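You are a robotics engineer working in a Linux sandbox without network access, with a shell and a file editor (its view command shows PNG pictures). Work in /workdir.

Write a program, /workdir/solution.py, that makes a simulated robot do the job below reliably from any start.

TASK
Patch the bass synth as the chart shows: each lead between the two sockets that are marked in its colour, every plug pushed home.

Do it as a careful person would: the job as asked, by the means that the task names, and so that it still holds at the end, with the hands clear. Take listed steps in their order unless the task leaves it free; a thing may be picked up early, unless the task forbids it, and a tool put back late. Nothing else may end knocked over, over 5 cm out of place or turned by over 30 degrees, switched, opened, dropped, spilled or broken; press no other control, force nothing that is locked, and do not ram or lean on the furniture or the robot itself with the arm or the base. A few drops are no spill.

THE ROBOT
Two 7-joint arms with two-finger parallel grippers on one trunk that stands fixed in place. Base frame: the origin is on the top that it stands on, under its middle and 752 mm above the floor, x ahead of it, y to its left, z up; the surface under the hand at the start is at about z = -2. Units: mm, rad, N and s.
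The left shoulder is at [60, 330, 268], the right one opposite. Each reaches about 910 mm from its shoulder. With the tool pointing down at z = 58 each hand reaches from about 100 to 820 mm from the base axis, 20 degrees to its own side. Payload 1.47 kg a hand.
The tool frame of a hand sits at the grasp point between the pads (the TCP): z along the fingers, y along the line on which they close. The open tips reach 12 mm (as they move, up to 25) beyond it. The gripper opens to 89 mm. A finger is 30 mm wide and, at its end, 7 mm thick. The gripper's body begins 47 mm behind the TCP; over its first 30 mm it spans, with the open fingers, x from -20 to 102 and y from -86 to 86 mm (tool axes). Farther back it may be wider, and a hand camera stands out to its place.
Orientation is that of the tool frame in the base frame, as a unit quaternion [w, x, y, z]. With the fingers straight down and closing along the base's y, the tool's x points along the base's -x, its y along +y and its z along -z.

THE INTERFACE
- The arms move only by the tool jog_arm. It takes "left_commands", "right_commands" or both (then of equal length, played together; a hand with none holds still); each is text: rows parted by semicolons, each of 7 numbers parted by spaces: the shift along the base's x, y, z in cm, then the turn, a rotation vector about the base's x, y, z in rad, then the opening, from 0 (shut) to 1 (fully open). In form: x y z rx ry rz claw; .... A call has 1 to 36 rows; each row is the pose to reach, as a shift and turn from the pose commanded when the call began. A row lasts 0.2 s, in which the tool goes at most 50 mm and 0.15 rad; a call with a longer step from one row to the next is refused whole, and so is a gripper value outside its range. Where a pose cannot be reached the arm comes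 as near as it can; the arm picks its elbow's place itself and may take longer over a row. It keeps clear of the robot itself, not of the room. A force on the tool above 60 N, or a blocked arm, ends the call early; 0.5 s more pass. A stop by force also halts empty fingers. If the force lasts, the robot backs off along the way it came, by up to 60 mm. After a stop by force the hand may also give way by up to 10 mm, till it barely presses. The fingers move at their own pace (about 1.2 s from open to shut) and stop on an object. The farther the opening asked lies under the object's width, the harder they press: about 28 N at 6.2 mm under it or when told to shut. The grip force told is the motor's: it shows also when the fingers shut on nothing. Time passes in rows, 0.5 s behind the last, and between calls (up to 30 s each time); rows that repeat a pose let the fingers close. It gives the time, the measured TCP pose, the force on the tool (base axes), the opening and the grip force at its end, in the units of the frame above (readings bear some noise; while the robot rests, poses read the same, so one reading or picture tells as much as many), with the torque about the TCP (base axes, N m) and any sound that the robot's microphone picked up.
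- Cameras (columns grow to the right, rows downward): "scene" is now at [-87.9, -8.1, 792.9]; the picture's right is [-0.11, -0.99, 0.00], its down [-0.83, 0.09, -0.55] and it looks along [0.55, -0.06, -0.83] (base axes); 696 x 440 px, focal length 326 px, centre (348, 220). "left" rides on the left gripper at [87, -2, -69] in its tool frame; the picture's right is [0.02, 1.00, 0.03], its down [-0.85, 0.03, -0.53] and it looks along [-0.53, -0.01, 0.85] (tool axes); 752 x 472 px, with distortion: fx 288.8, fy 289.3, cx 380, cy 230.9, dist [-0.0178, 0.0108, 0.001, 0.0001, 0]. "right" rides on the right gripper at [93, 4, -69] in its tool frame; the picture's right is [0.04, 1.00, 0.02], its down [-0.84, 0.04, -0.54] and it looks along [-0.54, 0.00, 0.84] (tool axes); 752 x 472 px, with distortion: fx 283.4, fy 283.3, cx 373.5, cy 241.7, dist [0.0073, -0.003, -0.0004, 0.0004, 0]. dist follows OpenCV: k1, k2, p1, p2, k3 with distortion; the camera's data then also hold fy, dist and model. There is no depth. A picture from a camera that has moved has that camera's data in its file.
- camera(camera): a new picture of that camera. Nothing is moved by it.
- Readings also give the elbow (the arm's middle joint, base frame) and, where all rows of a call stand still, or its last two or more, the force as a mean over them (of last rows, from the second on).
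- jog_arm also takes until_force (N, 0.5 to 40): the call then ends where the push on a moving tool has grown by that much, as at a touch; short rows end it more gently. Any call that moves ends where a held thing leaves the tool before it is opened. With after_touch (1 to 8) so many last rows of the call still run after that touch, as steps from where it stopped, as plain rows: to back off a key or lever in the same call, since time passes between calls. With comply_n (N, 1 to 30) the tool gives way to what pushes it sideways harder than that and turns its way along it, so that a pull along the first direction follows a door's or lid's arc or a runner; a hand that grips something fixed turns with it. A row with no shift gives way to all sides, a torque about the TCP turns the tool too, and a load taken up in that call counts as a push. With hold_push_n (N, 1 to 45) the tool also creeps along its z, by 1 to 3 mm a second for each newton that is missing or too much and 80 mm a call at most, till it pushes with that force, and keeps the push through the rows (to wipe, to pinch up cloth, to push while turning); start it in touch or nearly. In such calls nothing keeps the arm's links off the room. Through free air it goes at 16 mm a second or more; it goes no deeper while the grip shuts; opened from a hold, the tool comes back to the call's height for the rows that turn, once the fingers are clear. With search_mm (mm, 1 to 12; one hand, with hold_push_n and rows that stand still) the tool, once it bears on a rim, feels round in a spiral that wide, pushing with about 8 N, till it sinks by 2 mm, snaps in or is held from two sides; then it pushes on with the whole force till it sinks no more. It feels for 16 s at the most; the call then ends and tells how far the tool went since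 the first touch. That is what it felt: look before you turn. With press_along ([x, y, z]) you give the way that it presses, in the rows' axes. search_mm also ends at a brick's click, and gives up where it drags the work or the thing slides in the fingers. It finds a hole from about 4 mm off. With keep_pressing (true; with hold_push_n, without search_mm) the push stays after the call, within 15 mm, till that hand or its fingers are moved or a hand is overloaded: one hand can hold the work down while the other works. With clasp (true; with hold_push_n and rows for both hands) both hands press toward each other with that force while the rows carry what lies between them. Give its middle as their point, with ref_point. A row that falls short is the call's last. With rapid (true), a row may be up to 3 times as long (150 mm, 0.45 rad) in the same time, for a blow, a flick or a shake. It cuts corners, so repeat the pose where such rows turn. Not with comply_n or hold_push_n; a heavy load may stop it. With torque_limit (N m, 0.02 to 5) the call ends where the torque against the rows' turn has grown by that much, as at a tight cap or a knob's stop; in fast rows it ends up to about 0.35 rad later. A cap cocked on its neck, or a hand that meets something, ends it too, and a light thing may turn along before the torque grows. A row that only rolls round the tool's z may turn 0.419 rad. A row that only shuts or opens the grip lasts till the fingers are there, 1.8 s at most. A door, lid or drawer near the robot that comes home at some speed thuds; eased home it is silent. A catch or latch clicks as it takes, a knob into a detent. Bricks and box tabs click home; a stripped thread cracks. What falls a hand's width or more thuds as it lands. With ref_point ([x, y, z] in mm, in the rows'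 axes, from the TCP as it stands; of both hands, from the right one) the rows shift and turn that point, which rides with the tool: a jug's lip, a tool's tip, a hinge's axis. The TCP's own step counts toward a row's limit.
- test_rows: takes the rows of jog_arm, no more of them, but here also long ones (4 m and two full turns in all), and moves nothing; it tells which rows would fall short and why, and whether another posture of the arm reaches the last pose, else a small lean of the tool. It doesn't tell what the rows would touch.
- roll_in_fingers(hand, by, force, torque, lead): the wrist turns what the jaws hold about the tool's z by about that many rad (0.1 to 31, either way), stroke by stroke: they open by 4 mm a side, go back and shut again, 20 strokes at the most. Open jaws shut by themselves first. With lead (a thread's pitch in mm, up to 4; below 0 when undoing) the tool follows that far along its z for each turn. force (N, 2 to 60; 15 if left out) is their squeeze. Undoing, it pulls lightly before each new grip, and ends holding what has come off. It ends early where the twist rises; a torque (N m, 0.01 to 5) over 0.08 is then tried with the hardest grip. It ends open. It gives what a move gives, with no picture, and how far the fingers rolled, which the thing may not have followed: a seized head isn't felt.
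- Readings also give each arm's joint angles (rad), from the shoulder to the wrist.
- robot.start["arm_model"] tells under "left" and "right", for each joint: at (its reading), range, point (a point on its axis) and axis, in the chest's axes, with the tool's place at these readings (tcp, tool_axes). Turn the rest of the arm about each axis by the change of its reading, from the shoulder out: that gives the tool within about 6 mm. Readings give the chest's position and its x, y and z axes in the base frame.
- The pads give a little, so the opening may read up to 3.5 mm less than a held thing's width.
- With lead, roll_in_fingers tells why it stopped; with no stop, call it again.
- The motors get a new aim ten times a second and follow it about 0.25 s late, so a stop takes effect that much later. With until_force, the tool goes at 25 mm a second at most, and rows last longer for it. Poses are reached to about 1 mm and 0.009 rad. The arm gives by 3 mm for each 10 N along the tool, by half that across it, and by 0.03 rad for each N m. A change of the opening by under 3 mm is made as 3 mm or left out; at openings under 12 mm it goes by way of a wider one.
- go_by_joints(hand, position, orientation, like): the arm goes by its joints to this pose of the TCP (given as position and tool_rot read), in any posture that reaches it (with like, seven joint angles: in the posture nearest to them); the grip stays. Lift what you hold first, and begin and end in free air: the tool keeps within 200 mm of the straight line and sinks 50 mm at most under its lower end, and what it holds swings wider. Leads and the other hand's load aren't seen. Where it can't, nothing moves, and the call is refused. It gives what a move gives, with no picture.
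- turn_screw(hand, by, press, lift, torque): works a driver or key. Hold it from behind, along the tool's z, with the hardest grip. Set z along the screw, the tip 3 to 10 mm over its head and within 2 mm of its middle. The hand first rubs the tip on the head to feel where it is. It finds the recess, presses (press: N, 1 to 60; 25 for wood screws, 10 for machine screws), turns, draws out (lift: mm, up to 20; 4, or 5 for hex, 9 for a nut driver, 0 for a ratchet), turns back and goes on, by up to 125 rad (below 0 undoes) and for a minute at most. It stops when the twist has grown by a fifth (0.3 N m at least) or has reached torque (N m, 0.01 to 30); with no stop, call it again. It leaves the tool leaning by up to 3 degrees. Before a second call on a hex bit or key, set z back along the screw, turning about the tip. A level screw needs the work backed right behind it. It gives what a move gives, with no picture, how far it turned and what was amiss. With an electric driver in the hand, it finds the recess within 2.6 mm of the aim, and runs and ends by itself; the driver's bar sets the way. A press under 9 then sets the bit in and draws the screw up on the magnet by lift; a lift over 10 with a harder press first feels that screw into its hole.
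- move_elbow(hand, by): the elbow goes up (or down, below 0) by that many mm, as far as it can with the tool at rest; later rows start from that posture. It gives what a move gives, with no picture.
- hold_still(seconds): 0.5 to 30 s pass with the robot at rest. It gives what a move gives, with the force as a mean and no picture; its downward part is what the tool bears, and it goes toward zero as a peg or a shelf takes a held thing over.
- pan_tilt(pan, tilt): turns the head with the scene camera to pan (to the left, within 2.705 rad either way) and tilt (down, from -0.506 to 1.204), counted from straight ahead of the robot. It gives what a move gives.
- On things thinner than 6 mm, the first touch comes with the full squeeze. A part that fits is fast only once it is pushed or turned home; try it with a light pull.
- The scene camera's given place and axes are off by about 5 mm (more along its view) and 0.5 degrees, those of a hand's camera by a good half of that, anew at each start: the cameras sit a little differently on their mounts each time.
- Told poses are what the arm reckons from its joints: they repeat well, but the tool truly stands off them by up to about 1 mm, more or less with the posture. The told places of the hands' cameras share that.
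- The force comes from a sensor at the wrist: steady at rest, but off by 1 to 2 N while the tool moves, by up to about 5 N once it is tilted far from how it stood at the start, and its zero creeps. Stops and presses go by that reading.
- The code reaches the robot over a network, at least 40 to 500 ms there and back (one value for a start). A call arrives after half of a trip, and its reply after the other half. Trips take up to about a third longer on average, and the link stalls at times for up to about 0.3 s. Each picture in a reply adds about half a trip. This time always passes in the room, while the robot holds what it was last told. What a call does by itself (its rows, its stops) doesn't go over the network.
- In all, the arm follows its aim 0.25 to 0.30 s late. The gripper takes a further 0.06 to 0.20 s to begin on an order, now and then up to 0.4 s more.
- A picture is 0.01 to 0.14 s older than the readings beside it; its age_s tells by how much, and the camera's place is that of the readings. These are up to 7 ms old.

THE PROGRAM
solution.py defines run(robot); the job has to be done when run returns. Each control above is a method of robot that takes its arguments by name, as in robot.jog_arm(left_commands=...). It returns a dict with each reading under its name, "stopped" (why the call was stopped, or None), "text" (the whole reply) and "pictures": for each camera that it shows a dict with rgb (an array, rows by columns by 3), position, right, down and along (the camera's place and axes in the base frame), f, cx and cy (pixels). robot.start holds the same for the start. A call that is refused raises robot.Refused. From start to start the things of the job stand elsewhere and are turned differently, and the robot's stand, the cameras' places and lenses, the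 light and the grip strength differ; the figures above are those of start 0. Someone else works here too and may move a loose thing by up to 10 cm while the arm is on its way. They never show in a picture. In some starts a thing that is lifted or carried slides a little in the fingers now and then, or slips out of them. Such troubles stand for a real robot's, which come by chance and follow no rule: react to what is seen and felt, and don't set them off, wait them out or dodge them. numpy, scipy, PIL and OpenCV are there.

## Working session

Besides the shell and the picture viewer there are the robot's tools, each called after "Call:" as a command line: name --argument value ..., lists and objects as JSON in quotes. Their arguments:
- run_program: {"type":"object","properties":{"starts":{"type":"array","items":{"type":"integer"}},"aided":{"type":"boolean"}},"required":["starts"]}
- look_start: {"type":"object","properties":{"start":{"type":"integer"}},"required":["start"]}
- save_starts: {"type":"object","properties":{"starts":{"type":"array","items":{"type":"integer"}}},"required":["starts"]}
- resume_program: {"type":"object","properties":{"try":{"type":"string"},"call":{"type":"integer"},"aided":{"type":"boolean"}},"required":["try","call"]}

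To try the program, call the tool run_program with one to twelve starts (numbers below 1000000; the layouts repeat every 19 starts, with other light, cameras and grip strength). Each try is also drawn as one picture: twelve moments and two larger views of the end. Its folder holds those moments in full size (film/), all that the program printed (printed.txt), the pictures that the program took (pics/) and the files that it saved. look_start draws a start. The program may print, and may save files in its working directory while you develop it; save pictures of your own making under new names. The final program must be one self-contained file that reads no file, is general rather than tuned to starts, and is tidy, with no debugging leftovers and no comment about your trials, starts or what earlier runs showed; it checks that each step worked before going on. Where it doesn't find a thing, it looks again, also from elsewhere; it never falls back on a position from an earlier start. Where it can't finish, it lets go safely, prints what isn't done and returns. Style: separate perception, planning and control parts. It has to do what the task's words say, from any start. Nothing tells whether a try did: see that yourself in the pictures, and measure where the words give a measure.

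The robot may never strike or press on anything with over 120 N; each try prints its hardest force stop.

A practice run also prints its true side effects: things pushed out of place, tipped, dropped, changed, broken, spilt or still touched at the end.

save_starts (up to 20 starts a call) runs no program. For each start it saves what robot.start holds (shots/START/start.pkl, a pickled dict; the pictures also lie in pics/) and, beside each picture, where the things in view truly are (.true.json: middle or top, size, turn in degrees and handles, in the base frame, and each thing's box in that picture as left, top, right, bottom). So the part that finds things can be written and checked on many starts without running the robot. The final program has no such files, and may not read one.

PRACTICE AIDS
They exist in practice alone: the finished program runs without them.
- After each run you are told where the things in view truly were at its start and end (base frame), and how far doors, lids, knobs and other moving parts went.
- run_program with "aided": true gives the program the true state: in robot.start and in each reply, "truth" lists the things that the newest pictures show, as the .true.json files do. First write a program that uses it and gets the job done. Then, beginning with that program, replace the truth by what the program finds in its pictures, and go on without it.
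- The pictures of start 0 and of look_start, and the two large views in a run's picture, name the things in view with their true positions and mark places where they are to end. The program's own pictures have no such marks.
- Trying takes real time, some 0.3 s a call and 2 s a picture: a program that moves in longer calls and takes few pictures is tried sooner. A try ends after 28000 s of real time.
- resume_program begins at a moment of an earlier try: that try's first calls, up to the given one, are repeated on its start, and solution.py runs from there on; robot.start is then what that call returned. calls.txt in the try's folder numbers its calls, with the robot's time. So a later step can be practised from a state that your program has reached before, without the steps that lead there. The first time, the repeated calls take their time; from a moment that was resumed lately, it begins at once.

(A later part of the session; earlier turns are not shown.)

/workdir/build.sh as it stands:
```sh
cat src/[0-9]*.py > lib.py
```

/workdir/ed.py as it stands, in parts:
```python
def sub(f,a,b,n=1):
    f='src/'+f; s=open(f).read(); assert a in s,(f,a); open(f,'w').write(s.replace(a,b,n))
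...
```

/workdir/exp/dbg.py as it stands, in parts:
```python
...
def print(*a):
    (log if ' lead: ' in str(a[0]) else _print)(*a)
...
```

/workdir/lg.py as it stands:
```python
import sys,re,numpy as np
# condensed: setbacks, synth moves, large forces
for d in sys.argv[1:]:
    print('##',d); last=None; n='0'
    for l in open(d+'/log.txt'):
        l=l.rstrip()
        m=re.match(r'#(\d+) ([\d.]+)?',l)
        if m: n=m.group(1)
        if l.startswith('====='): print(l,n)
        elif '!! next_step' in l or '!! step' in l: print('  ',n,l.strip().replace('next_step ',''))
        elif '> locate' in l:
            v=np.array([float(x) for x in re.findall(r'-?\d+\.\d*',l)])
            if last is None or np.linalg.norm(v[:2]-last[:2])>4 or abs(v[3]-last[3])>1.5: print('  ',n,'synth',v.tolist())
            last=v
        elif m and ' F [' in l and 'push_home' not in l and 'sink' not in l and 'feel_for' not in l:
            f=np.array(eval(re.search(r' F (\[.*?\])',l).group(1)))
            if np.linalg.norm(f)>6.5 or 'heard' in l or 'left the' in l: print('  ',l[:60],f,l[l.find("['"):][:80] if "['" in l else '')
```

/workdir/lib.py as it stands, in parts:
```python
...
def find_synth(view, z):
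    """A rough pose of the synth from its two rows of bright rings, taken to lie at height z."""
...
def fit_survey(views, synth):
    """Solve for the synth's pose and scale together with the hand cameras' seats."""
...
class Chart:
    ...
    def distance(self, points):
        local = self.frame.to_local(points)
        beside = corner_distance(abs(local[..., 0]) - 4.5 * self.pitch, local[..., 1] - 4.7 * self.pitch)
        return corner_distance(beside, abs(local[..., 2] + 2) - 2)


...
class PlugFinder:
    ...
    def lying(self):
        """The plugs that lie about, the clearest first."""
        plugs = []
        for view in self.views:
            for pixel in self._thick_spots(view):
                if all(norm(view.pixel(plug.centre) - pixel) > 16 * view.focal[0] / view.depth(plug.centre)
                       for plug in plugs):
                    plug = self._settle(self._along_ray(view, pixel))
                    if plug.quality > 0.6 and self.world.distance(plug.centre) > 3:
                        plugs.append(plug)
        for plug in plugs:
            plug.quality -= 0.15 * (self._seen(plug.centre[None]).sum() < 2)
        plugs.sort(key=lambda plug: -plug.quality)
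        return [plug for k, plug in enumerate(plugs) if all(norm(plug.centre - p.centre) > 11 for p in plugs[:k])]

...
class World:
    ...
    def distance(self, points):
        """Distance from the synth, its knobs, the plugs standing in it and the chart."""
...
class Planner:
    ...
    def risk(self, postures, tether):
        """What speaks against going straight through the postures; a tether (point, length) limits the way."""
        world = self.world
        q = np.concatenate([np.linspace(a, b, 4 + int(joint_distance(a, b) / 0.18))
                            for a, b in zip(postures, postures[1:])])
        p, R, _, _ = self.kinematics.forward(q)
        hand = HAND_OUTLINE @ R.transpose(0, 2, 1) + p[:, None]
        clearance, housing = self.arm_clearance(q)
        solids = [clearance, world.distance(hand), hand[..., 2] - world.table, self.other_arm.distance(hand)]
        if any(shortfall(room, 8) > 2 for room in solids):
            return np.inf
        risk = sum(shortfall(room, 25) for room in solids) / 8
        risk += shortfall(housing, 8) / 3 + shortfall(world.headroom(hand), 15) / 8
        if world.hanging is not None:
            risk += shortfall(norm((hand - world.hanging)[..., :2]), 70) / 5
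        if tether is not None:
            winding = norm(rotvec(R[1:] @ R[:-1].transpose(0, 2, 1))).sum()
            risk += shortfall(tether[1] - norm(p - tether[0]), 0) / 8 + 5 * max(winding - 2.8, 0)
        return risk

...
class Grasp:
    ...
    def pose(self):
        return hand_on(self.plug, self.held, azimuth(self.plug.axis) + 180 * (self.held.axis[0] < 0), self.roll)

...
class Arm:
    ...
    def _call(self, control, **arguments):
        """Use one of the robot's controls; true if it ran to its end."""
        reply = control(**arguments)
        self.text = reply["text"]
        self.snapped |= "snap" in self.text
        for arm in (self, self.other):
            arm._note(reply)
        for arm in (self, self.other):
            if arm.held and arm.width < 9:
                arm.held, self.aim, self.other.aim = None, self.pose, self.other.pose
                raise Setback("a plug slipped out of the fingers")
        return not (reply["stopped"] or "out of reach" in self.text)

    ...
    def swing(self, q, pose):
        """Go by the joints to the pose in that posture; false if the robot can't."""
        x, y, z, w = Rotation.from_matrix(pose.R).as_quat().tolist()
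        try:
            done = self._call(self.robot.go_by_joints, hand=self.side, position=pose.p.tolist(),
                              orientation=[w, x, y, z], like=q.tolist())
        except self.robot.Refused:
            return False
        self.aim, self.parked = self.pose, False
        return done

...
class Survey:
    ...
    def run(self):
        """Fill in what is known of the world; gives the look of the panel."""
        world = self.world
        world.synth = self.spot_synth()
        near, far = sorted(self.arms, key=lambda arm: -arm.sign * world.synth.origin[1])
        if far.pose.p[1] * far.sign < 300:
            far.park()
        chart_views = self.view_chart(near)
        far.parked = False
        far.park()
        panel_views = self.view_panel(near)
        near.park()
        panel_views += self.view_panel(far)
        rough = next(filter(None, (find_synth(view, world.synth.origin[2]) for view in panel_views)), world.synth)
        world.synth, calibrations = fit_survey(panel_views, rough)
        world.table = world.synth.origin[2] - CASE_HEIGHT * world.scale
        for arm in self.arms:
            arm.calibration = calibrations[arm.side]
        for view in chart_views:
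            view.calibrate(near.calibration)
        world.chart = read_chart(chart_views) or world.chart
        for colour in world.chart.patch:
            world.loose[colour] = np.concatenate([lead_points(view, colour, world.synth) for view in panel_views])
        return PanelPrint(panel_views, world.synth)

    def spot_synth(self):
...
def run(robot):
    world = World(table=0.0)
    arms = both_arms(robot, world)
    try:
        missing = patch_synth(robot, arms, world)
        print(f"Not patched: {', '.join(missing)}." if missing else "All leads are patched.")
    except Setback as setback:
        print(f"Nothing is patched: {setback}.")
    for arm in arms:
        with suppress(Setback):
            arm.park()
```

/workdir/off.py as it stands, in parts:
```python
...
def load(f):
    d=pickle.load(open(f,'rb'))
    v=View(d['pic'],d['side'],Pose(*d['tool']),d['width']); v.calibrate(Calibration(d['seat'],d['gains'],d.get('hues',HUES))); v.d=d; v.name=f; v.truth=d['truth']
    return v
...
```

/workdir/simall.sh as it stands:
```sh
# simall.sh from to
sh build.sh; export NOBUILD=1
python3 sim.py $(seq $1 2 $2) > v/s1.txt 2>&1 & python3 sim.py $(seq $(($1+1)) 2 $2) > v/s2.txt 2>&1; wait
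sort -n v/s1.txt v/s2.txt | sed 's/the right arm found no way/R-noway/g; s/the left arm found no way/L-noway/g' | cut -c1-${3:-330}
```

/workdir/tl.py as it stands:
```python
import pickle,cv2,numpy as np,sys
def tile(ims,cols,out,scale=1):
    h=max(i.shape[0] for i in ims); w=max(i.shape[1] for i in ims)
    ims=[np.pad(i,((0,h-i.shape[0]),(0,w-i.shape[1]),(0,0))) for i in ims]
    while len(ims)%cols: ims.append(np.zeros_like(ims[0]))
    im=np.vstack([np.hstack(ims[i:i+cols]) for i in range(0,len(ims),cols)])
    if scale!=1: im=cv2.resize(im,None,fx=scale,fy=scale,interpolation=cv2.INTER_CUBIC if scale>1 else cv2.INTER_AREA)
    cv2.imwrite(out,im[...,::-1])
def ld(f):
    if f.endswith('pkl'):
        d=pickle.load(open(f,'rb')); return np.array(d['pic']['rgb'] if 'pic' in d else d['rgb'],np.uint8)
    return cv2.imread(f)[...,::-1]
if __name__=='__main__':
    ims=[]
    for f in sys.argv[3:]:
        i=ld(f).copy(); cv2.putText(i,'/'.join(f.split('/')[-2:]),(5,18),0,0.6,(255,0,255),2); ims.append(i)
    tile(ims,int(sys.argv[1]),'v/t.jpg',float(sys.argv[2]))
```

Call:
run_program --starts '[0,1,4,6,9,12]'

```text
start 0: the program ran to its end; ended at 2393 s after 1158 calls; force stops 0; side effects: none; picture: runs/025_start0/film.png
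truly, at the start (base frame, mm): red patch lead middle [561.0, -459.0, 4.0]; red jack plug middle [467.0, -547.0, 5.0], turned -56.0 degrees; red jack plug middle [444.0, -513.0, 5.0], turned -56.0 degrees; yellow patch lead middle [577.0, -353.0, 3.0]; yellow jack plug middle [455.0, -305.0, 5.0], turned -126.0 degrees; yellow jack plug middle [480.0, -271.0, 5.0], turned -128.0 degrees; green patch lead middle [522.0, -392.0, 2.0]; green jack plug middle [396.0, -422.0, 5.0], turned -88.0 degrees; green jack plug middle [394.0, -382.0, 5.0], turned -87.0 degrees; blue patch lead middle [364.0, 285.0, 1.0]; blue jack plug middle [399.0, 161.0, 5.0], turned 4.0 degrees; blue jack plug middle [357.0, 158.0, 5.0], turned 2.0 degrees; orange patch lead middle [444.0, 286.0, 1.0]; orange jack plug middle [473.0, 160.0, 5.0], turned 1.0 degrees; orange jack plug middle [431.0, 159.0, 5.0], turned -1.0 degrees; purple patch lead middle [578.0, 285.0, 1.0]
truly, at the end (base frame, mm): red patch lead middle [443.0, -117.0, 110.0]; red jack plug middle [500.0, -64.0, 65.0], turned -120.0 degrees; red jack plug middle [493.0, -184.0, 65.0], turned 21.0 degrees; yellow patch lead middle [571.0, -181.0, 177.0]; yellow jack plug middle [555.0, -107.0, 65.0], turned -68.0 degrees; yellow jack plug middle [551.0, -187.0, 65.0], turned 58.0 degrees; green patch lead middle [583.0, -96.0, 151.0]; green jack plug middle [498.0, -104.0, 65.0], turned 22.0 degrees; green jack plug middle [560.0, -28.0, 65.0], turned -34.0 degrees; blue patch lead middle [560.0, 30.0, 186.0]; blue jack plug middle [505.0, 15.0, 65.0], turned -39.0 degrees; blue jack plug middle [564.0, 51.0, 65.0], turned -89.0 degrees; orange patch lead middle [591.0, -25.0, 153.0]; orange jack plug middle [562.0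, 12.0, 65.0], turned -20.0 degrees; orange jack plug middle [502.0, -25.0, 65.0], turned -92.0 degrees; purple patch lead middle [548.0, -90.0, 106.0]
y:lift p:catcher g:over o:second b:hoist r:holder
All leads are patched.
real 4820 s, cpu 55 s, 249 MB

start 1: the program ran to its end; ended at 2045 s after 1018 calls; force stops 0; side effects: none; picture: runs/025_start1/film.png
truly, at the start (base frame, mm): red patch lead middle [496.0, -439.0, -6.0]; red jack plug middle [377.0, -389.0, -2.0], turned -124.0 degrees; red jack plug middle [400.0, -355.0, -2.0], turned -126.0 degrees; yellow patch lead middle [512.0, -193.0, -6.0]; yellow jack plug middle [386.0, -225.0, -2.0], turned -88.0 degrees; yellow jack plug middle [384.0, -183.0, -2.0], turned -90.0 degrees; green patch lead middle [523.0, -294.0, -6.0]; green jack plug middle [395.0, -302.0, -2.0], turned -98.0 degrees; green jack plug middle [400.0, -261.0, -2.0], turned -100.0 degrees; blue patch lead middle [355.0, 409.0, -6.0]; blue jack plug middle [385.0, 284.0, -2.0], turned 2.0 degrees; blue jack plug middle [344.0, 282.0, -2.0], turned 0.0 degrees; orange patch lead middle [436.0, 420.0, -6.0]; orange jack plug middle [461.0, 293.0, -2.0], turned 0.0 degrees; orange jack plug middle [420.0, 293.0, -2.0], turned -2.0 degrees; purple patch lead middle [559.0, 393.0, -6.0]
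truly, at the end (base frame, mm): red patch lead middle [546.0, -17.0, 152.0]; red jack plug middle [479.0, -78.0, 57.0], turned 60.0 degrees; red jack plug middle [499.0, 38.0, 57.0], turned -54.0 degrees; yellow patch lead middle [578.0, -88.0, 155.0]; yellow jack plug middle [535.0, -87.0, 57.0], turned -171.0 degrees; yellow jack plug middle [549.0, -10.0, 57.0], turned 140.0 degrees; green patch lead middle [579.0, 4.0, 148.0]; green jack plug middle [492.0, 0.0, 57.0], turned 25.0 degrees; green jack plug middle [562.0, 68.0, 57.0], turned -67.0 degrees; blue patch lead middle [547.0, 146.0, 181.0]; blue jack plug middle [512.0, 116.0, 57.0], turned -52.0 degrees; blue jack plug middle [575.0, 146.0, 57.0], turned -92.0 degrees; orange patch lead middle [532.0, 110.0, 121.0]; orange jack plug middle [569.0, 107.0, 57.0], turned -120.0 degrees; orange jack plug middle [506.0, 77.0, 57.0], turned 73.0 degrees; purple patch lead middle [568.0, -10.0, 129.0]
y:over p:second g:hoist o:holder b:lift r:catcher
All leads are patched.
real 4166 s, cpu 57 s, 249 MB

start 4: the program ran to its end; ended at 3093 s after 1790 calls; force stops 0; side effects: synth orange lead b was dropped, not set down; picture: runs/025_start4/film.png
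truly, at the start (base frame, mm): red patch lead middle [549.0, -273.0, -4.0]; red jack plug middle [435.0, -337.0, 0.0], turned -72.0 degrees; red jack plug middle [421.0, -298.0, 0.0], turned -74.0 degrees; yellow patch lead middle [539.0, -126.0, -4.0]; yellow jack plug middle [409.0, -143.0, 0.0], turned -94.0 degrees; yellow jack plug middle [412.0, -100.0, 0.0], turned -97.0 degrees; green patch lead middle [592.0, -179.0, -1.0]; green jack plug middle [468.0, -223.0, 0.0], turned -82.0 degrees; green jack plug middle [463.0, -183.0, 0.0], turned -83.0 degrees; blue patch lead middle [390.0, 464.0, -4.0]; blue jack plug middle [392.0, 333.0, 0.0], turned -10.0 degrees; blue jack plug middle [352.0, 340.0, 0.0], turned -12.0 degrees; orange patch lead middle [446.0, 495.0, -2.0]; orange jack plug middle [473.0, 367.0, 0.0], turned 0.0 degrees; orange jack plug middle [432.0, 366.0, 0.0], turned 0.0 degrees; purple patch lead middle [522.0, 482.0, -3.0]
truly, at the end (base frame, mm): red patch lead middle [535.0, 25.0, 119.0]; red jack plug middle [461.0, -38.0, 63.0], turned 53.0 degrees; red jack plug middle [466.0, 88.0, 63.0], turned -76.0 degrees; yellow patch lead middle [592.0, -15.0, 112.0]; yellow jack plug middle [522.0, -40.0, 63.0], turned 20.0 degrees; yellow jack plug middle [525.0, 44.0, 63.0], turned -152.0 degrees; green patch lead middle [562.0, 75.0, 133.0]; green jack plug middle [465.0, 46.0, 63.0], turned 62.0 degrees; green jack plug middle [529.0, 127.0, 63.0], turned -45.0 degrees; blue patch lead middle [470.0, 250.0, 106.0]; blue jack plug middle [470.0, 171.0, 63.0], turned -70.0 degrees; blue jack plug middle [532.0, 211.0, 64.0], turned 19.0 degrees; orange patch lead middle [373.0, -25.0, 62.0]; orange jack plug middle [494.0,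 4.0, 67.0], turned -74.0 degrees; orange jack plug middle [497.0, -21.0, 65.0], turned -91.0 degrees; purple patch lead middle [511.0, 64.0, 110.0]
y:holder p:lift g:catcher o:over b:second r:hoist
Not patched: orange.
real 6696 s, cpu 122 s, 250 MB

start 6: the program ran to its end; ended at 2645 s after 1045 calls; force stops 0; side effects: none; picture: runs/025_start6/film.png
truly, at the start (base frame, mm): red patch lead middle [469.0, -263.0, -2.0]; red jack plug middle [357.0, -331.0, 1.0], turned -70.0 degrees; red jack plug middle [343.0, -291.0, 1.0], turned -71.0 degrees; yellow patch lead middle [529.0, -124.0, -3.0]; yellow jack plug middle [403.0, -156.0, 1.0], turned -87.0 degrees; yellow jack plug middle [400.0, -115.0, 1.0], turned -89.0 degrees; green patch lead middle [519.0, -184.0, -2.0]; green jack plug middle [398.0, -233.0, 1.0], turned -80.0 degrees; green jack plug middle [391.0, -192.0, 1.0], turned -80.0 degrees; blue patch lead middle [270.0, 518.0, -3.0]; blue jack plug middle [331.0, 403.0, 1.0], turned 17.0 degrees; blue jack plug middle [291.0, 390.0, 1.0], turned 15.0 degrees; orange patch lead middle [378.0, 492.0, -3.0]; orange jack plug middle [414.0, 366.0, 1.0], turned 5.0 degrees; orange jack plug middle [372.0, 363.0, 1.0], turned 2.0 degrees; purple patch lead middle [510.0, 491.0, -3.0]
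truly, at the end (base frame, mm): red patch lead middle [481.0, 86.0, 92.0]; red jack plug middle [490.0, -4.0, 63.0], turned 136.0 degrees; red jack plug middle [446.0, 113.0, 63.0], turned -169.0 degrees; yellow patch lead middle [592.0, 52.0, 151.0]; yellow jack plug middle [546.0, 17.0, 63.0], turned -61.0 degrees; yellow jack plug middle [517.0, 95.0, 63.0], turned 56.0 degrees; green patch lead middle [514.0, 79.0, 109.0]; green jack plug middle [461.0, 74.0, 63.0], turned 44.0 degrees; green jack plug middle [488.0, 172.0, 63.0], turned -138.0 degrees; blue patch lead middle [426.0, 241.0, 186.0]; blue jack plug middle [459.0, 250.0, 63.0], turned -83.0 degrees; blue jack plug middle [417.0, 190.0, 63.0], turned -14.0 degrees; orange patch lead middle [413.0, 229.0, 101.0]; orange jack plug middle [474.0, 211.0, 63.0], turned -82.0 degrees; orange jack plug middle [432.0, 152.0, 63.0], turned -15.0 degrees; purple patch lead middle [550.0, 1.0, 103.0]
y:second p:hoist g:holder o:lift b:catcher r:over
All leads are patched.
real 5373 s, cpu 54 s, 249 MB

start 9: the program ran to its end; ended at 2532 s after 1067 calls; force stops 0; side effects: none; picture: runs/025_start9/film.png
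truly, at the start (base frame, mm): red patch lead middle [425.0, -356.0, 0.0]; red jack plug middle [313.0, -419.0, 3.0], turned -69.0 degrees; red jack plug middle [298.0, -382.0, 3.0], turned -69.0 degrees; yellow patch lead middle [506.0, -272.0, 1.0]; yellow jack plug middle [381.0, -236.0, 3.0], turned -121.0 degrees; yellow jack plug middle [402.0, -200.0, 3.0], turned -122.0 degrees; green patch lead middle [520.0, -319.0, 1.0]; green jack plug middle [392.0, -328.0, 3.0], turned -98.0 degrees; green jack plug middle [396.0, -290.0, 3.0], turned -96.0 degrees; blue patch lead middle [350.0, 341.0, 0.0]; blue jack plug middle [401.0, 223.0, 3.0], turned 12.0 degrees; blue jack plug middle [360.0, 214.0, 3.0], turned 9.0 degrees; orange patch lead middle [471.0, 388.0, 0.0]; orange jack plug middle [484.0, 260.0, 3.0], turned -6.0 degrees; orange jack plug middle [444.0, 264.0, 3.0], turned -7.0 degrees; purple patch lead middle [553.0, 380.0, 0.0]
truly, at the end (base frame, mm): red patch lead middle [575.0, -100.0, 118.0]; red jack plug middle [503.0, -129.0, 63.0], turned 118.0 degrees; red jack plug middle [522.0, -12.0, 63.0], turned -132.0 degrees; yellow patch lead middle [582.0, -132.0, 180.0]; yellow jack plug middle [572.0, -60.0, 63.0], turned -172.0 degrees; yellow jack plug middle [560.0, -138.0, 63.0], turned 120.0 degrees; green patch lead middle [608.0, -50.0, 136.0]; green jack plug middle [516.0, -51.0, 63.0], turned 30.0 degrees; green jack plug middle [584.0, 18.0, 63.0], turned -67.0 degrees; blue patch lead middle [571.0, 66.0, 186.0]; blue jack plug middle [597.0, 96.0, 63.0], turned 69.0 degrees; blue jack plug middle [534.0, 66.0, 63.0], turned 128.0 degrees; orange patch lead middle [582.0, 41.0, 186.0]; orange jack plug middle [528.0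, 27.0, 63.0], turned -55.0 degrees; orange jack plug middle [590.0, 57.0, 63.0], turned -93.0 degrees; purple patch lead middle [522.0, -155.0, 79.0]
y:hoist p:holder g:lift o:catcher b:over r:second
All leads are patched.
real 4874 s, cpu 64 s, 248 MB

start 12: the program ran to its end; ended at 2566 s after 1136 calls; force stops 0; side effects: none; picture: runs/025_start12/film.png
truly, at the start (base frame, mm): red patch lead middle [442.0, -427.0, -5.0]; red jack plug middle [317.0, -386.0, -1.0], turned -119.0 degrees; red jack plug middle [336.0, -350.0, -1.0], turned -121.0 degrees; yellow patch lead middle [545.0, -226.0, -5.0]; yellow jack plug middle [414.0, -236.0, -1.0], turned -96.0 degrees; yellow jack plug middle [418.0, -195.0, -1.0], turned -98.0 degrees; green patch lead middle [505.0, -289.0, -4.0]; green jack plug middle [375.0, -308.0, -1.0], turned -93.0 degrees; green jack plug middle [377.0, -267.0, -1.0], turned -94.0 degrees; blue patch lead middle [359.0, 388.0, -5.0]; blue jack plug middle [395.0, 261.0, -1.0], turned 5.0 degrees; blue jack plug middle [354.0, 258.0, -1.0], turned 4.0 degrees; orange patch lead middle [457.0, 412.0, -5.0]; orange jack plug middle [475.0, 281.0, -1.0], turned -3.0 degrees; orange jack plug middle [434.0, 283.0, -1.0], turned -4.0 degrees; purple patch lead middle [634.0, 411.0, -5.0]
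truly, at the end (base frame, mm): red patch lead middle [581.0, -56.0, 164.0]; red jack plug middle [518.0, -120.0, 63.0], turned 33.0 degrees; red jack plug middle [532.0, 8.0, 63.0], turned -54.0 degrees; yellow patch lead middle [635.0, -113.0, 157.0]; yellow jack plug middle [589.0, -42.0, 63.0], turned -64.0 degrees; yellow jack plug middle [579.0, -127.0, 63.0], turned 51.0 degrees; green patch lead middle [622.0, -26.0, 115.0]; green jack plug middle [598.0, 43.0, 63.0], turned 13.0 degrees; green jack plug middle [527.0, -35.0, 63.0], turned -74.0 degrees; blue patch lead middle [636.0, 100.0, 95.0]; blue jack plug middle [541.0, 93.0, 63.0], turned 95.0 degrees; blue jack plug middle [608.0, 129.0, 63.0], turned -88.0 degrees; orange patch lead middle [584.0, 60.0, 191.0]; orange jack plug middle [603.0, 86.0, 63.0], turned -93.0 degrees; orange jack plug middle [537.0, 50.0, 63.0], turned -49.0 degrees; purple patch lead middle [594.0, -129.0, 152.0]
y:catcher p:over g:second o:hoist b:holder r:lift
All leads are patched.
real 4942 s, cpu 65 s, 248 MB
```

```bash
cd /workdir && python3 lg.py runs/025_* | grep -v "slipped out" | cut -c1-150 | awk '/^=====/{printf "\n%s: ",$2; next} /^##/{printf "\n%s",$0; next} {gsub(/ +/," "); printf "%s;",$0}' | cut -c1-1500; for d in runs/025_*; do echo $d $(grep -c snap $d/log.txt); done
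```

```text
## runs/025_start0
yellow:  35 synth [528.2, -67.6, 59.5, -1.9, 0.96]; #49 102.9 r grip<hand_over [498.0, -286.1, 238.3] F [0.0, -0 [ 0. -0.1 -0.3] ['heard: thud'];
purple: 
green:  #342 779.3 r grip<hand_over [509.4, 31.1, 712.5] F [0.3, 0.2 [ 0.3 0.2 -0.4] ['heard: thud, thud'];
orange:  #568 1231.8 l grip<insert [712.8, 118.4, 393.4] F [-1.2, 0.5 [-1.2 0.5 -0.1] ['heard: thud']; #591 1284.0 r press<pull_out [455.9, -100.2, 88.3] F [-2.7, [-2.7 -0.5 7.2] ; #592 1285.2 r press<pull_out [455.9, -100.2, 88.3] F [-5.2, [-5.2 -2.1 14.4] ; #593 1286.4 r press<pull_out [455.8, -100.3, 88.3] F [-3.8, [-3.8 -1.4 18.6] ; #594 1287.6 r press<pull_out [455.7, -100.4, 88.3] F [-3.9, [-3.9 -1.1 23.9] ; #595 1288.8 l press<pull_out [550.3, 11.9, 92.9] F [2.5, -1. [ 2.5 -1.6 -7. ] ; #596 1290.0 l press<pull_out [550.6, 11.8, 93.0] F [2.6, -1. [ 2.6 -1.1 -10.3] ; #597 1291.2 l press<pull_out [550.5, 12.0, 93.1] F [3.1, -2. [ 3.1 -2.2 -15.4] ; #598 1292.4 l press<pull_out [550.5, 11.9, 93.2] F [1.1, -1. [ 1.1 -1.2 -17.8] ; #599 1293.6 l press<pull_out [550.8, 11.9, 97.4] F [0.6, -0. [ 0.6 -0.7 -18.6] ; #600 1295.0 l press<pull_out [558.5, 7.8, 121.5] F [-0.8, 2. [-0.8 2.3 2.1] ['heard: pop'];
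blue:  #748 1609.3 l grip<hand_over [396.8, 185.1, 721.9] F [-1.2, [-1.2 0.5 -0.1] ['heard: thud, thud'];
red:  964 !! the hanging plug could not be caught; 995 !! the lead has caught on something;
## runs/025_start1
yellow:  33 synth [526.4, 31.4, 52.4, -10.0, 0.95]; #51 120.6 r grip<hand_over [508.9, 30.5, 700.0] F [0.3, -1.5 [ 0.3 -1.5 -0.6] ['heard: thud, thud'];
purple:  #243 493.6 l grip<insert [703.7, 37.2, 375.2] F [0.1, 0.4, - [ 0.1 0.4 -0.2] ['heard: thud']; #266 536.1 l press<pull_out [462.5, 79.2, 81.0] F [-2.7, 1.2 [-2.7 1.2 6.7] ; #267 537.2 l press<pull_out [462.5, 79.3, 81.0] F [-3.5, 2.4 [-3.5 2.4 12.7] ; #268 538.2 l press<pull_out [462.4, 79.3, 81.0] F [-3.9, 1.8 [-3.9 1.8 17.4] ; #269 539.2 l press<pull_out [462.3, 79.4, 81.0] F [-3.7, 1.4 [-3.7 1.4 22.3] ; #270 540.2 l press<pull_out [462.2, 79.5, 81.0] F [-4.8, 2.3 [-4.8 2.3 28.1] ; #271 541.2 r press<pull_out [532.1, -47.4, 86.7] F [3.3, 2.8 [ 3.3 2.8 -5.3] ; #275 546.1 r press<pull_out [531.5, -47.3, 104.4] F [2.7, -0 [ 2.7 -0.7 1.2] ['heard: pop'];
green:  #391 801.6 r grip<hand_over [424.2, -266.0, 701.1] F [0.7, - [ 0.7 -1.6 -0.9] ['heard: thud, thud']; 404 !! the plug is not where it was seen;
orange:  #591 1215.9 l grip<insert [536.6, -30.1, 700.0] F [-0.3, 0.1 [-0.3 0.1 0.5] ['heard: thud'];
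blue:  #717 1453.2 l grip<hand_over [384.0, 307.8, 232.3] F [-0.9, [-0.9 0. -0.2] ['heard: thud'];
red: 
## runs/025_start12
yellow:  33 synth [563.4, 5.3, 58.9, -6.3, 0.76];
purple:  #204 493.5 l grip<hand_over [539.4, -111.7, 752.2] F [-1.2, [-1.2 0.8 1.9] ['heard: thud, thud, thud']; 243 !! the fingers did not close on the plug alone;
green:  #540 1233.5 l press<pull_out [501.2, 94.4, 87.7] F [-3.3, 0. [-3.3 0.8 7.4] ; #541 1234.8 l press<pull_out [501.1, 94.4, 87.7] F [-4.3, 1. [-4.3 1.5 12.4] ; #542 1236.0 l press<pull_out [501.1, 94.4, 87.7] F [-4.4, 0. [-4.4 0.7 17.2] ; #543 1237.3 l press<pull_out [501.0, 94.5, 87.7] F [-4.9, -0 [-4.9 -0.1 21.9] ; #544 1238.6 l press<pull_out [500.9, 94.5, 87.7] F [-4.1, 0. [-4.1 0.4 26.1] ; #545 1239.9 r press<pull_out [515.8, -33.8, 94.1] F [3.5, 2. [ 3.5 2. -6.1] ; #546 1241.2 r press<pull_out [515.7, -33.8, 94.3] F [3.5, 1. [ 3.5 1.7 -9.7] ; #547 1242.5 r press<pull_out [515.5, -33.8, 95.6] F [3.5, 2. [ 3.5 2.3 -14. ] ; #548 1243.8 r press<pull_out [515.9, -33.3, 100.7] F [-1.9, [ -1.9 -1.2 -14.3] ; #549 1245.1 r press<pull_out [520.5, -32.7, 121.5] F [0.5, - [ 0.5 -4.3 1.2] ['heard: pop']; 553 !! the plug could not be pulled out;
orange:  #704 1588.5 l grip<hand_over [477.2, 306.6, 748.3] F [-2.2, [-2.2 0. 1.9] ['heard: thud, thud'];
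blue:  #852 1955.0 l grip<insert [554.6, -21.5, 747.9] F [-2.2, 0.0 [-2.2 0. 2.3] ['heard: thud'];
red:  #994 2244.7 r grip<hand_over [357.7, -361.1, 233.7] F [1.1, [1.1 0.6 1.8] ['heard: thud'];
## runs/025_start4
yellow:  35 synth [504.5, 87.2, 58.1, -5.1, 0.95]; #84 193.3 r grip<insert [511.1, 34.7, 727.8] F [-0.3, 0.1, 0 [-0.3 0.1 0.4] ['heard: thud'];
purple:  #210 445.6 l grip<hand_over [540.6, 376.0, 235.2] F [2.6, 1. [ 2.6 1.8 -1.4] ['heard: thud'];
green: 
orange:  #501 1118.5 l grip<hand_over [504.2, -19.6, 735.9] F [3.9, 2 [ 3.9 2.8 -1.1] ['heard: thud']; 531 !! the plug is not where it was seen; 549 !! the fingers did not close on the plug alone; 567 !! the fingers did not close on the plug alone; 578 !! the plug is not where it was seen; 590 !! the plug is not where it was seen; 610 !! the fingers did not close on the plug alone;
blue:  #686 1535.4 l grip<insert [700.9, 329.1, 403.8] F [2.8, 2.5, [ 2.8 2.5 -0.2] ['heard: thud']; #711 1591.5 r press<pull_out [441.7, 98.1, 85.3] F [-1.8, -1 [-1.8 -1.4 8.2] ; #712 1592.7 r press<pull_out [441.7, 98.0, 85.2] F [-3.3, -1 [-3.3 -1.8 12.8] ; #713 1593.9 r press<pull_out [441.6, 98.0, 85.2] F [-3.9, -2 [-3.9 -2.7 17.6] ; #714 1595.0 r press<pull_out [441.5, 97.9, 85.3] F [-2.2, -1 [-2.2 -1.5 20.7] ; #715 1596.2 r press<pull_out [441.5, 97.8, 85.2] F [-3.6, -1 [-3.6 -1.5 25.2] ; #717 1598.6 l press<pull_out [535.5, 208.6, 93.4] F [2.9, -0 [ 2.9 -0.6 -10.1] ; #718 1599.8 l press<pull_out [535.4, 208.6, 94.2] F [5.0, 0. [ 5. 0. -13.3] ; #719 1601.0 l press<pull_out [536.1, 208.6, 98.4] F [-1.8, 0 [ -1.8 0.4 -13.7] ; #720 1602.2 l press<pull_out [540.9, 207.9, 119.2] F [0.4, 1 [0.4 1.9 1.2] ['heard: pop'];
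red:  #856 1922.0 r grip<hand_over [458.7, -330.4, 727.7] F [0.0, [0. 0.7 0.8] ['heard: thud, thud']; #1060 2244.1 l press<insert [448.7, -32.9, 105.4] F [8.2, -3 [ 8.2 -3.1 1.7] ; 1063 !! the plug jams;
yellow: 
purple: 
green: 
orange:  1307 !! the plug is not where it was seen; 1326 !! the fingers did not close on the plug alone; 1338 !! the plug is not where it was seen; 1364 !! the lead has caught on something; #1366 2762.2 l rise [391.2, 263.9, 83.5] F [-7.4, -3.6, 2.0] [-7.4 -3.6 2. ] ['stopped in row 1 (left hand): FORCE']; 1459 !! the lead has caught on something; 1556 !! the lead has caught on something; 1653 !! the lead has caught on something;
blue: 
red:  1771 synth [496.4, 86.3, 58.1, -2.5, 0.81];
yellow: 
purple: 
green: 
orange: 
blue: 
red: 
## runs/025_start6
yellow:  33 synth [474.1, 123.2, 57.7, 20.4, 0.93]; #100 242.8 r grip<insert [729.7, -37.4, 396.5] F [-0.7, 0.6, [-0.7 0.6 0.6] ['heard: thud']; #124 298.9 l press<pull_out [419.0, 96.8, 86.4] F [-2.0, 1.5 [-2. 1.5 6.5] ; #125 300.3 l press<pull_out [419.0, 96.8, 86.5] F [-3.3, 2.7 [-3.3 2.7 12.8] ; #126 301.6 l press<pull_out [418.9, 96.9, 86.5] F [-4.5, 2.6 [-4.5 2.6 20.8] ; #127 303.0 l press<pull_out [418.8, 97.0, 86.5] F [-4.9, 1.6 [-4.9 1.6 26.2] ; #129 305.9 r press<pull_out [537.7, 13.8, 97.9] F [-2.3, -1. [-2.3 -1.8 -5.9] ; #133 311.6 r press<pull_out [537.0, 13.5, 113.7] F [-1.0, -0 [-1. -0.1 -0.5] ['heard: pop'];
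purple:  #252 618.2 l grip<hand_over [508.7, 390.3, 735.9] F [1.7, 0. [ 1.7 0.5 -2.8] ['heard: thud, thud'];
green:  #427 1055.0 r grip<insert [502.7, 113.0, 732.8] F [-0.9, 0.6 [-0.9 0.6 1.1] ['heard: thud'];
orange:  #548 1346.0 l grip<hand_over [371.5, 388.3, 234.4] F [1.6, 1 [ 1.6 1.2 -2.5] ['heard: thud'];
blue: 
red:  #868 2188.7 r grip<hand_over [511.6, 50.6, 725.6] F [-1.8, 0 [-1.8 0.9 1.5] ['heard: thud, thud, thud']; 888 !! the fingers did not close on the plug alone;
## runs/025_start9
yellow:  35 synth [549.9, -19.0, 56.8, -9.0, 0.96]; #54 130.6 r grip<hand_over [401.4, -249.9, 706.6] F [-0.7, 3 [-0.7 3.9 -2.5] ['heard: thud, thud']; 119 synth [550.8, -15.1, 56.8, -9.0, 0.96];
purple:  #228 557.6 l grip<insert [524.8, -125.9, 714.4] F [0.7, 0.0, [ 0.7 0. -0.8] ['heard: thud'];
green:  #360 842.0 r grip<hand_over [414.4, -332.9, 286.1] F [0.9, - [ 0.9 -1.7 0.7] ['heard: thud, thud'];
orange: 
blue:  #642 1527.3 l grip<hand_over [559.8, -31.4, 707.2] F [0.5, - [ 0.5 -0.9 -0.9] ['heard: thud, thud']; 671 !! the fingers did not close on the plug alone; 690 !! the fingers did not close on the plug alone; 702 !! the plug is not where it was seen;
red:  #908 2183.3 r grip<insert [633.2, -262.1, 389.0] F [-0.9, 3. [-0.9 3.7 -2.4] ['heard: thud']; #932 2240.3 l press<pull_out [487.1, 29.8, 86.1] F [-2.1, 0. [-2.1 0.9 6.7] ; #933 2241.6 l press<pull_out [487.1, 29.8, 86.1] F [-4.5, 2. [-4.5 2.4 12.5] ; #934 2242.9 l press<pull_out [486.9, 29.8, 86.1] F [-4.5, 1. [-4.5 1.8 16.8] ; #935 2244.2 l press<pull_out [486.8, 29.9, 86.1] F [-4.4, 1. [-4.4 1.5 20.9] ; #936 2245.5 l press<pull_out [486.7, 30.0, 86.2] F [-4.4, 1. [-4.4 1.1 25.1] ; #942 2253.3 r press<pull_out [495.7, -128.7, 112.5] F [-0.1, [-0.1 1. -0.6] ['heard: pop'];
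runs/025_start0 13
runs/025_start1 13
runs/025_start12 13
runs/025_start4 11
runs/025_start6 13
runs/025_start9 13
```

```bash
cd /workdir && d=runs/025_start4; awk '/^#501 /,/^#612 /' $d/log.txt | grep -E "lying|again|Grasp|pick_up|!!" | grep -v "swing" | sed 's/{.until_force.*}//; s/stopped in row//; s/ q \[.*//' | cut -c1-200; ls $d/*pick_up.pkl | tr '\n' ' '; cat > t41.py <<'E'
from off import *
d=sys.argv[1]; ims=[]
for n in sys.argv[2:]:
    v=load(glob.glob(f'{d}/v{int(n):04d}_*.pkl')[0]); ims.append(v.rgb[20:420,130:630])
while len(ims)%3: ims.append(0*ims[0])
cv2.imwrite('v/t.jpg',np.vstack([np.hstack(ims[k:k+3]) for k in range(0,len(ims),3)])[...,::-1])
E
python3 t41.py $d $(ls $d | grep 'pick_up.pkl' | sed 's/v0*//; s/_.*//' | awk '$1>501 && $1<612')
```

```text
   !! next_step a plug slipped out of the fingers
   > lying = []
   > lying = []
   > lying = []
   > lying = []
   > lying = [Plug([483.3 -25.6  65.4] [0.99, -0.1, 0.0] q0.66) Plug([379.3 258.6  65.4] [-0.99, 0.12, 0.0] q0.66)]
#528 1157.2 l grip<pick_up [346.3, 107.8, 276.4] F [0.9, 0.7, 1.1] w 55.9   
   > travel = Course(cost 8.7 Grasp(Plug([379.3 258.6  65.4] [-0.99, 0.12, 0.0] q0.66) lean 150 roll -8)
#531 1166.5 l pick_up [378.8, 249.0, 131.2] F [-0.5, -0.2, 0.2] w 55.9   
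   pic v0532_pick_up 1166.5
   > again = Plug([393.2 257.3  65.4] [-1.0, 0.04, 0.0] q0.65)
   !! next_step the plug is not where it was seen
   > lying = [Plug([378.8 259.   65.4] [-0.99, 0.14, 0.0] q0.66) Plug([482.8 -25.4  65.4] [0.99, -0.11, 0.0] q0.65)]
#540 1186.2 l grip<pick_up [346.3, 109.4, 276.6] F [1.1, 1.1, 0.8] w 55.9   
   > travel = Course(cost 10.7 Grasp(Plug([378.8 259.   65.4] [-0.99, 0.14, 0.0] q0.66) lean -150 roll -8)
#542 1192.5 l pick_up [379.2, 249.7, 132.2] F [1.4, 1.2, 0.9] w 55.9   
   pic v0543_pick_up 1192.5
   > again = Plug([379.8 259.9  65.4] [-1.0, 0.05, 0.0] q0.70)
#544 1194.3 l grip<pick_up [379.2, 249.8, 132.3] F [1.2, 0.8, 0.7] w 28.1   
#545 1196.8 l pick_up [382.5, 255.0, 102.0] F [1.0, 0.7, 1.0] w 28.1   
#546 1200.0 l pick_up [382.0, 256.3, 89.2] F [0.9, 0.7, 1.7] w 28.1 M [-0.08, 0.18, -0.03]   [' 13 (left hand): FORCE']
#547 1201.1 l pick_up [381.9, 256.1, 90.1] F [1.2, 1.0, 1.0] w 28.1   
   !! next_step the fingers did not close on the plug alone
   > lying = [Plug([482.9 -25.5  65.4] [0.99, -0.1, 0.0] q0.65) Plug([378.9 258.8  65.4] [-0.99, 0.12, 0.0] q0.65)]
#557 1221.6 l grip<pick_up [345.6, 109.0, 276.8] F [1.1, 0.9, 0.9] w 55.6   
   > travel = Course(cost 11.4 Grasp(Plug([378.9 258.8  65.4] [-0.99, 0.12, 0.0] q0.65) lean 180 roll -8)
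#560 1228.6 l pick_up [379.1, 249.7, 127.6] F [0.0, 0.4, 1.4] w 55.6   
   pic v0561_pick_up 1228.6
   > again = Plug([385.4 259.3  65.4] [-0.99, 0.1, 0.0] q0.72)
#562 1230.6 l grip<pick_up [379.2, 249.6, 127.8] F [0.1, 0.2, 0.9] w 27.6   
#563 1232.2 l pick_up [386.3, 254.5, 97.1] F [0.0, 0.0, 0.8] w 27.6   
#564 1235.4 l pick_up [386.8, 256.2, 85.1] F [0.2, 0.5, 1.3] w 27.6 M [-0.05, 0.04, 0.0]   [' 13 (left hand): FORCE']
#565 1236.3 l pick_up [386.7, 256.0, 86.4] F [0.2, -0.1, 1.3] w 27.6   
   !! next_step the fingers did not close on the plug alone
   > lying = [Plug([483.  -25.5  65.4] [0.99, -0.1, 0.0] q0.66) Plug([379.2 259.   65.4] [-0.99, 0.16, 0.0] q0.66)]
#576 1258.8 l grip<pick_up [345.9, 108.9, 277.1] F [1.0, 1.0, 0.8] w 55.9   
   > travel = Course(cost 12.4 Grasp(Plug([379.2 259.   65.4] [-0.99, 0.16, 0.0] q0.66) lean -30 roll -8)
#578 1267.7 l pick_up [379.7, 249.6, 132.0] F [1.4, 0.9, 1.0] w 55.9   
   pic v0579_pick_up 1267.7
   > again = Plug([369.8 263.6  65.4] [-0.98, 0.19, 0.0] q0.48)
   !! next_step the plug is not where it was seen
   > lying = [Plug([483.1 -25.7  65.4] [0.99, -0.11, 0.0] q0.66)]
#587 1286.5 l grip<pick_up [345.7, 108.6, 276.7] F [1.0, 1.2, 1.0] w 55.9   
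   > travel = Course(cost 17.5 Grasp(Plug([483.1 -25.7  65.4] [0.99, -0.11, 0.0] q0.66) lean 0 roll 8)
#590 1297.7 l pick_up [480.2, -34.1, 128.0] F [-0.4, 0.2, 1.0] w 55.9   
   pic v0591_pick_up 1297.7
   > again = Plug([473.  -22.6  65.4] [0.98, -0.2, 0.0] q0.66)
   !! next_step the plug is not where it was seen
   > lying = [Plug([483.1 -25.9  65.4] [0.99, -0.1, 0.0] q0.65)]
#600 1321.4 l grip<pick_up [346.1, 108.5, 277.2] F [1.0, 1.0, 0.7] w 55.9   
   > travel = Course(cost 18.2 Grasp(Plug([483.1 -25.9  65.4] [0.99, -0.1, 0.0] q0.65) lean 180 roll 8)
#603 1335.1 l pick_up [480.1, -34.3, 127.0] F [-0.1, 0.2, 1.2] w 55.9   
   pic v0604_pick_up 1335.1
   > again = Plug([482.8 -24.6  65.4] [0.99, -0.13, 0.0] q0.87)
#605 1337.0 l grip<pick_up [480.2, -34.4, 127.4] F [0.2, -0.1, 1.3] w 22.1   
#606 1338.8 l pick_up [480.8, -28.9, 98.4] F [0.0, 0.2, 1.2] w 22.1   
#607 1340.9 l pick_up [481.3, -28.4, 95.3] F [0.2, 0.1, 2.3] w 22.1 M [0.0, 0.0, 0.0]   [' 7 (left hand): FORCE']
#608 1341.9 l pick_up [481.2, -28.4, 95.3] F [0.0, 0.1, 1.6] w 22.1   
   !! next_step the fingers did not close on the plug alone
runs/025_start4/v0040_pick_up.pkl runs/025_start4/v0060_pick_up.pkl runs/025_start4/v0202_pick_up.pkl runs/025_start4/v0225_pick_up.pkl runs/025_start4/v0336_pick_up.pkl runs/025_start4/v0490_pick_up.pkl runs/025_start4/v0532_pick_up.pkl runs/025_start4/v0543_pick_up.pkl runs/025_start4/v0561_pick_up.pkl runs/025_start4/v0579_pick_up.pkl runs/025_start4/v0591_pick_up.pkl runs/025_start4/v0604_pick_up.pkl runs/025_start4/v0625_pick_up.pkl runs/025_start4/v0842_pick_up.pkl runs/025_start4/v0871_pick_up.pkl runs/025_start4/v1308_pick_up.pkl runs/025_start4/v1320_pick_up.pkl runs/025_start4/v1339_pick_up.pkl runs/025_start4/v1352_pick_up.pkl 
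```

View /workdir/v/t.jpg

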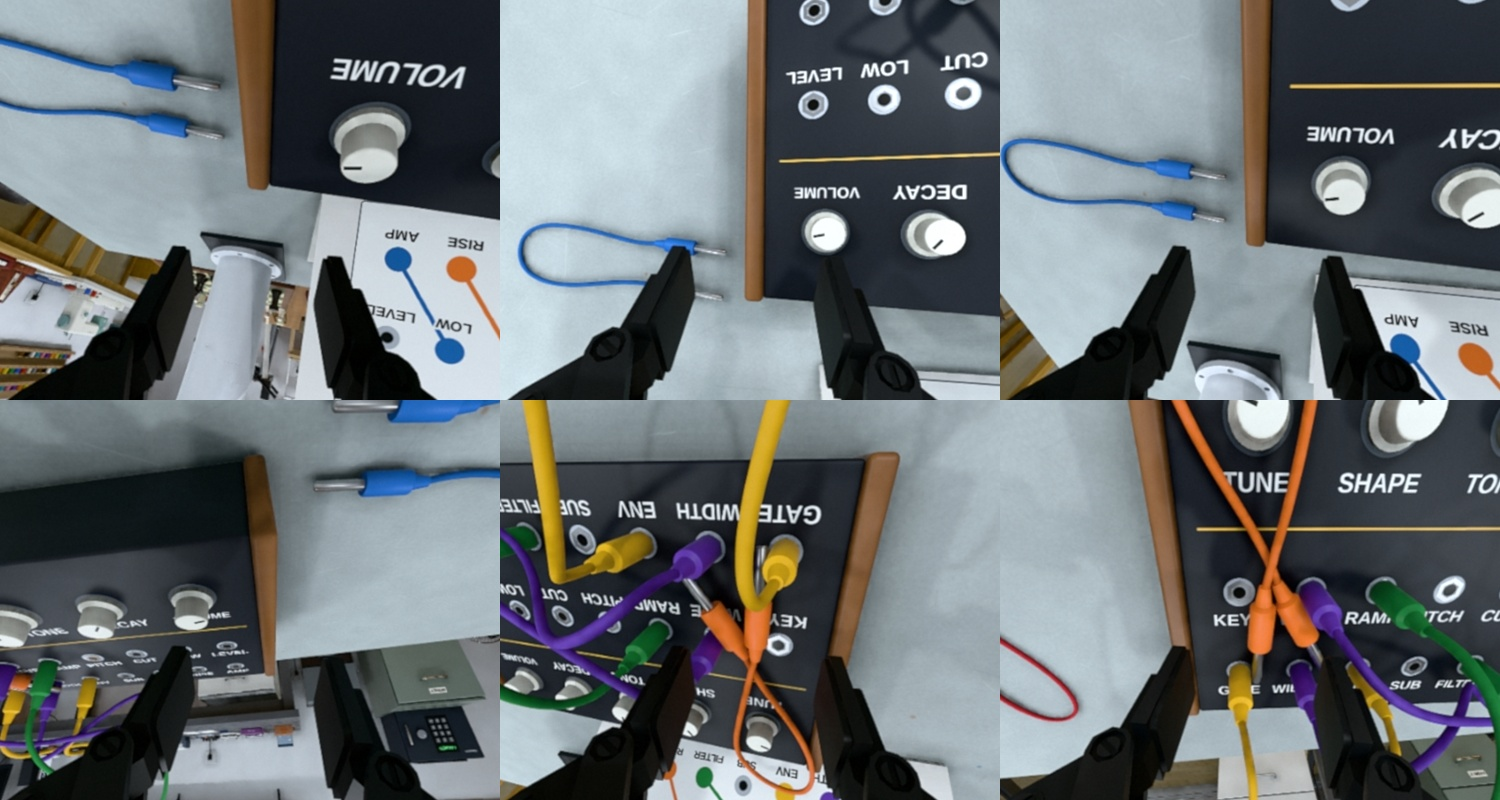

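```bash
cd /workdir && cat > e.py <<'E'
from ed import *
sub('13_plugs.py','self.world.distance(plug.centre) > 3:','self.world.distance(plug.centre) > 0.6 * self.radius:')
sub('30_arm.py','''        reply = control(**arguments)
        self.text = reply["text"]
''','''        try:
            reply = control(**arguments)
        except self.robot.Refused as refusal:
            self.text = str(refusal)
            return False
        self.text = reply["text"]
''')
sub('30_arm.py','''        try:
            done = self._call(self.robot.go_by_joints, hand=self.side, position=pose.p.tolist(),
                              orientation=[w, x, y, z], like=q.tolist())
        except self.robot.Refused:
            return False
''','''        done = self._call(self.robot.go_by_joints, hand=self.side, position=pose.p.tolist(),
                          orientation=[w, x, y, z], like=q.tolist())
''')
sub('40_survey.py','''        world = self.world
        world.synth = self.spot_synth()
''','''        self.world.synth = self.spot_synth()
        for _ in range(2):
            with suppress(Setback):
                return self.measure()
        return self.measure()

    def measure(self):
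        world = self.world
''')
sub('40_survey.py','''        rough = next(filter(None, (find_synth(view, world.synth.origin[2]) for view in panel_views)), world.synth)
        world.synth, calibrations = fit_survey(panel_views, rough)
''','''        sightings = (find_synth(view, world.synth.origin[2]) for view in panel_views)
        world.synth = next(filter(None, sightings), world.synth)
        world.synth, calibrations = fit_survey(panel_views, world.synth)
''')
sub('60_job.py','print(f"Nothing is patched: {setback}.")','print(f"The synth is not patched: {setback}.")')
E
python3 e.py; sh build.sh; python3 chk.py; awk 'length>120' lib.py; timeout 560 sh simall.sh 0 56 200
```

```text
set()
[]
0 OK 325c 1121s cpu10 110MB
1 OK 327c 1121s cpu12 115MB
2 OK 352c 1185s cpu12 110MB y:setdown=-1@set_down r:setdown=-1@set_down
3 OK 331c 1131s cpu14 115MB
4 OK 349c 1205s cpu14 122MB y:hand=-3@pick_up y:setdown=-1@set_down
5 OK 331c 1142s cpu11 115MB
6 OK 333c 1160s cpu13 122MB
7 OK 326c 1150s cpu12 115MB
8 OK 314c 1120s cpu12 128MB p:housing=-6@back_out
9 OK 319c 1112s cpu12 121MB
10 OK 329c 1130s cpu12 128MB
11 OK 315c 1113s cpu16 137MB
12 OK 325c 1144s cpu13 128MB
13 OK 319c 1079s cpu12 137MB
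14 OK 319c 1101s cpu12 128MB
15 OK 325c 1096s cpu13 137MB
16 OK 326c 1134s cpu15 133MB [red:L-noway@hand_over]x1
17 OK 341c 1177s cpu11 137MB y:setdown=-1@set_down
18 OK 326c 1132s cpu11 133MB
19 OK 322c 1109s cpu10 137MB
20 OK 326c 1120s cpu12 133MB
21 OK 356c 1186s cpu12 137MB y:setdown=-1@set_down r:setdown=-1@set_down
22 OK 327c 1129s cpu14 133MB
23 OK 359c 1259s cpu15 137MB y:hand=-4@pick_up y:setdown=-1@set_down g:setdown=-1@set_down
24 OK 346c 1201s cpu12 133MB y:setdown=-1@set_down
25 OK 343c 1200s cpu13 137MB y:setdown=-1@set_down
26 OK 331c 1158s cpu13 133MB
27 OK 316c 1114s cpu12 148MB b:arms=-28@rise
28 OK 319c 1112s cpu12 135MB
29 OK 328c 1130s cpu12 148MB
30 OK 347c 1185s cpu22 152MB r:setdown=-1@set_down [purple:L-noway@bring_over]x2
31 OK 339c 1193s cpu15 148MB y:setdown=-1@set_down
32 OK 321c 1083s cpu12 152MB
33 OK 341c 1166s cpu14 148MB g:setdown=-1@set_down
34 OK 328c 1109s cpu13 152MB
35 OK 319c 1114s cpu14 148MB p:housing=-7@rise
36 OK 328c 1132s cpu11 152MB
37 OK 322c 1127s cpu11 148MB
38 OK 321c 1116s cpu11 152MB
39 OK 326c 1121s cpu12 148MB
40 OK 325c 1097s cpu10 152MB
41 OK 326c 1123s cpu14 148MB
42 OK 345c 1203s cpu15 152MB y:hand=-3@pick_up y:setdown=-1@set_down
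43 OK 330c 1144s cpu11 148MB
44 OK 327c 1159s cpu13 152MB
45 OK 326c 1149s cpu12 148MB
46 OK 320c 1121s cpu13 152MB p:housing=-10@back_out b:arms=1@rise
47 OK 323c 1124s cpu13 148MB
48 OK 326c 1127s cpu12 152MB
49 OK 316c 1110s cpu19 148MB
50 OK 325c 1143s cpu14 152MB
51 OK 318c 1077s cpu12 148MB
52 OK 330c 1146s cpu14 152MB g:setdown=-1@set_down
53 OK 323c 1098s cpu13 148MB
54 OK 322c 1118s cpu14 152MB
55 OK 347c 1183s cpu13 148MB y:setdown=-1@set_down
56 OK 323c 1138s cpu11 152MB
```

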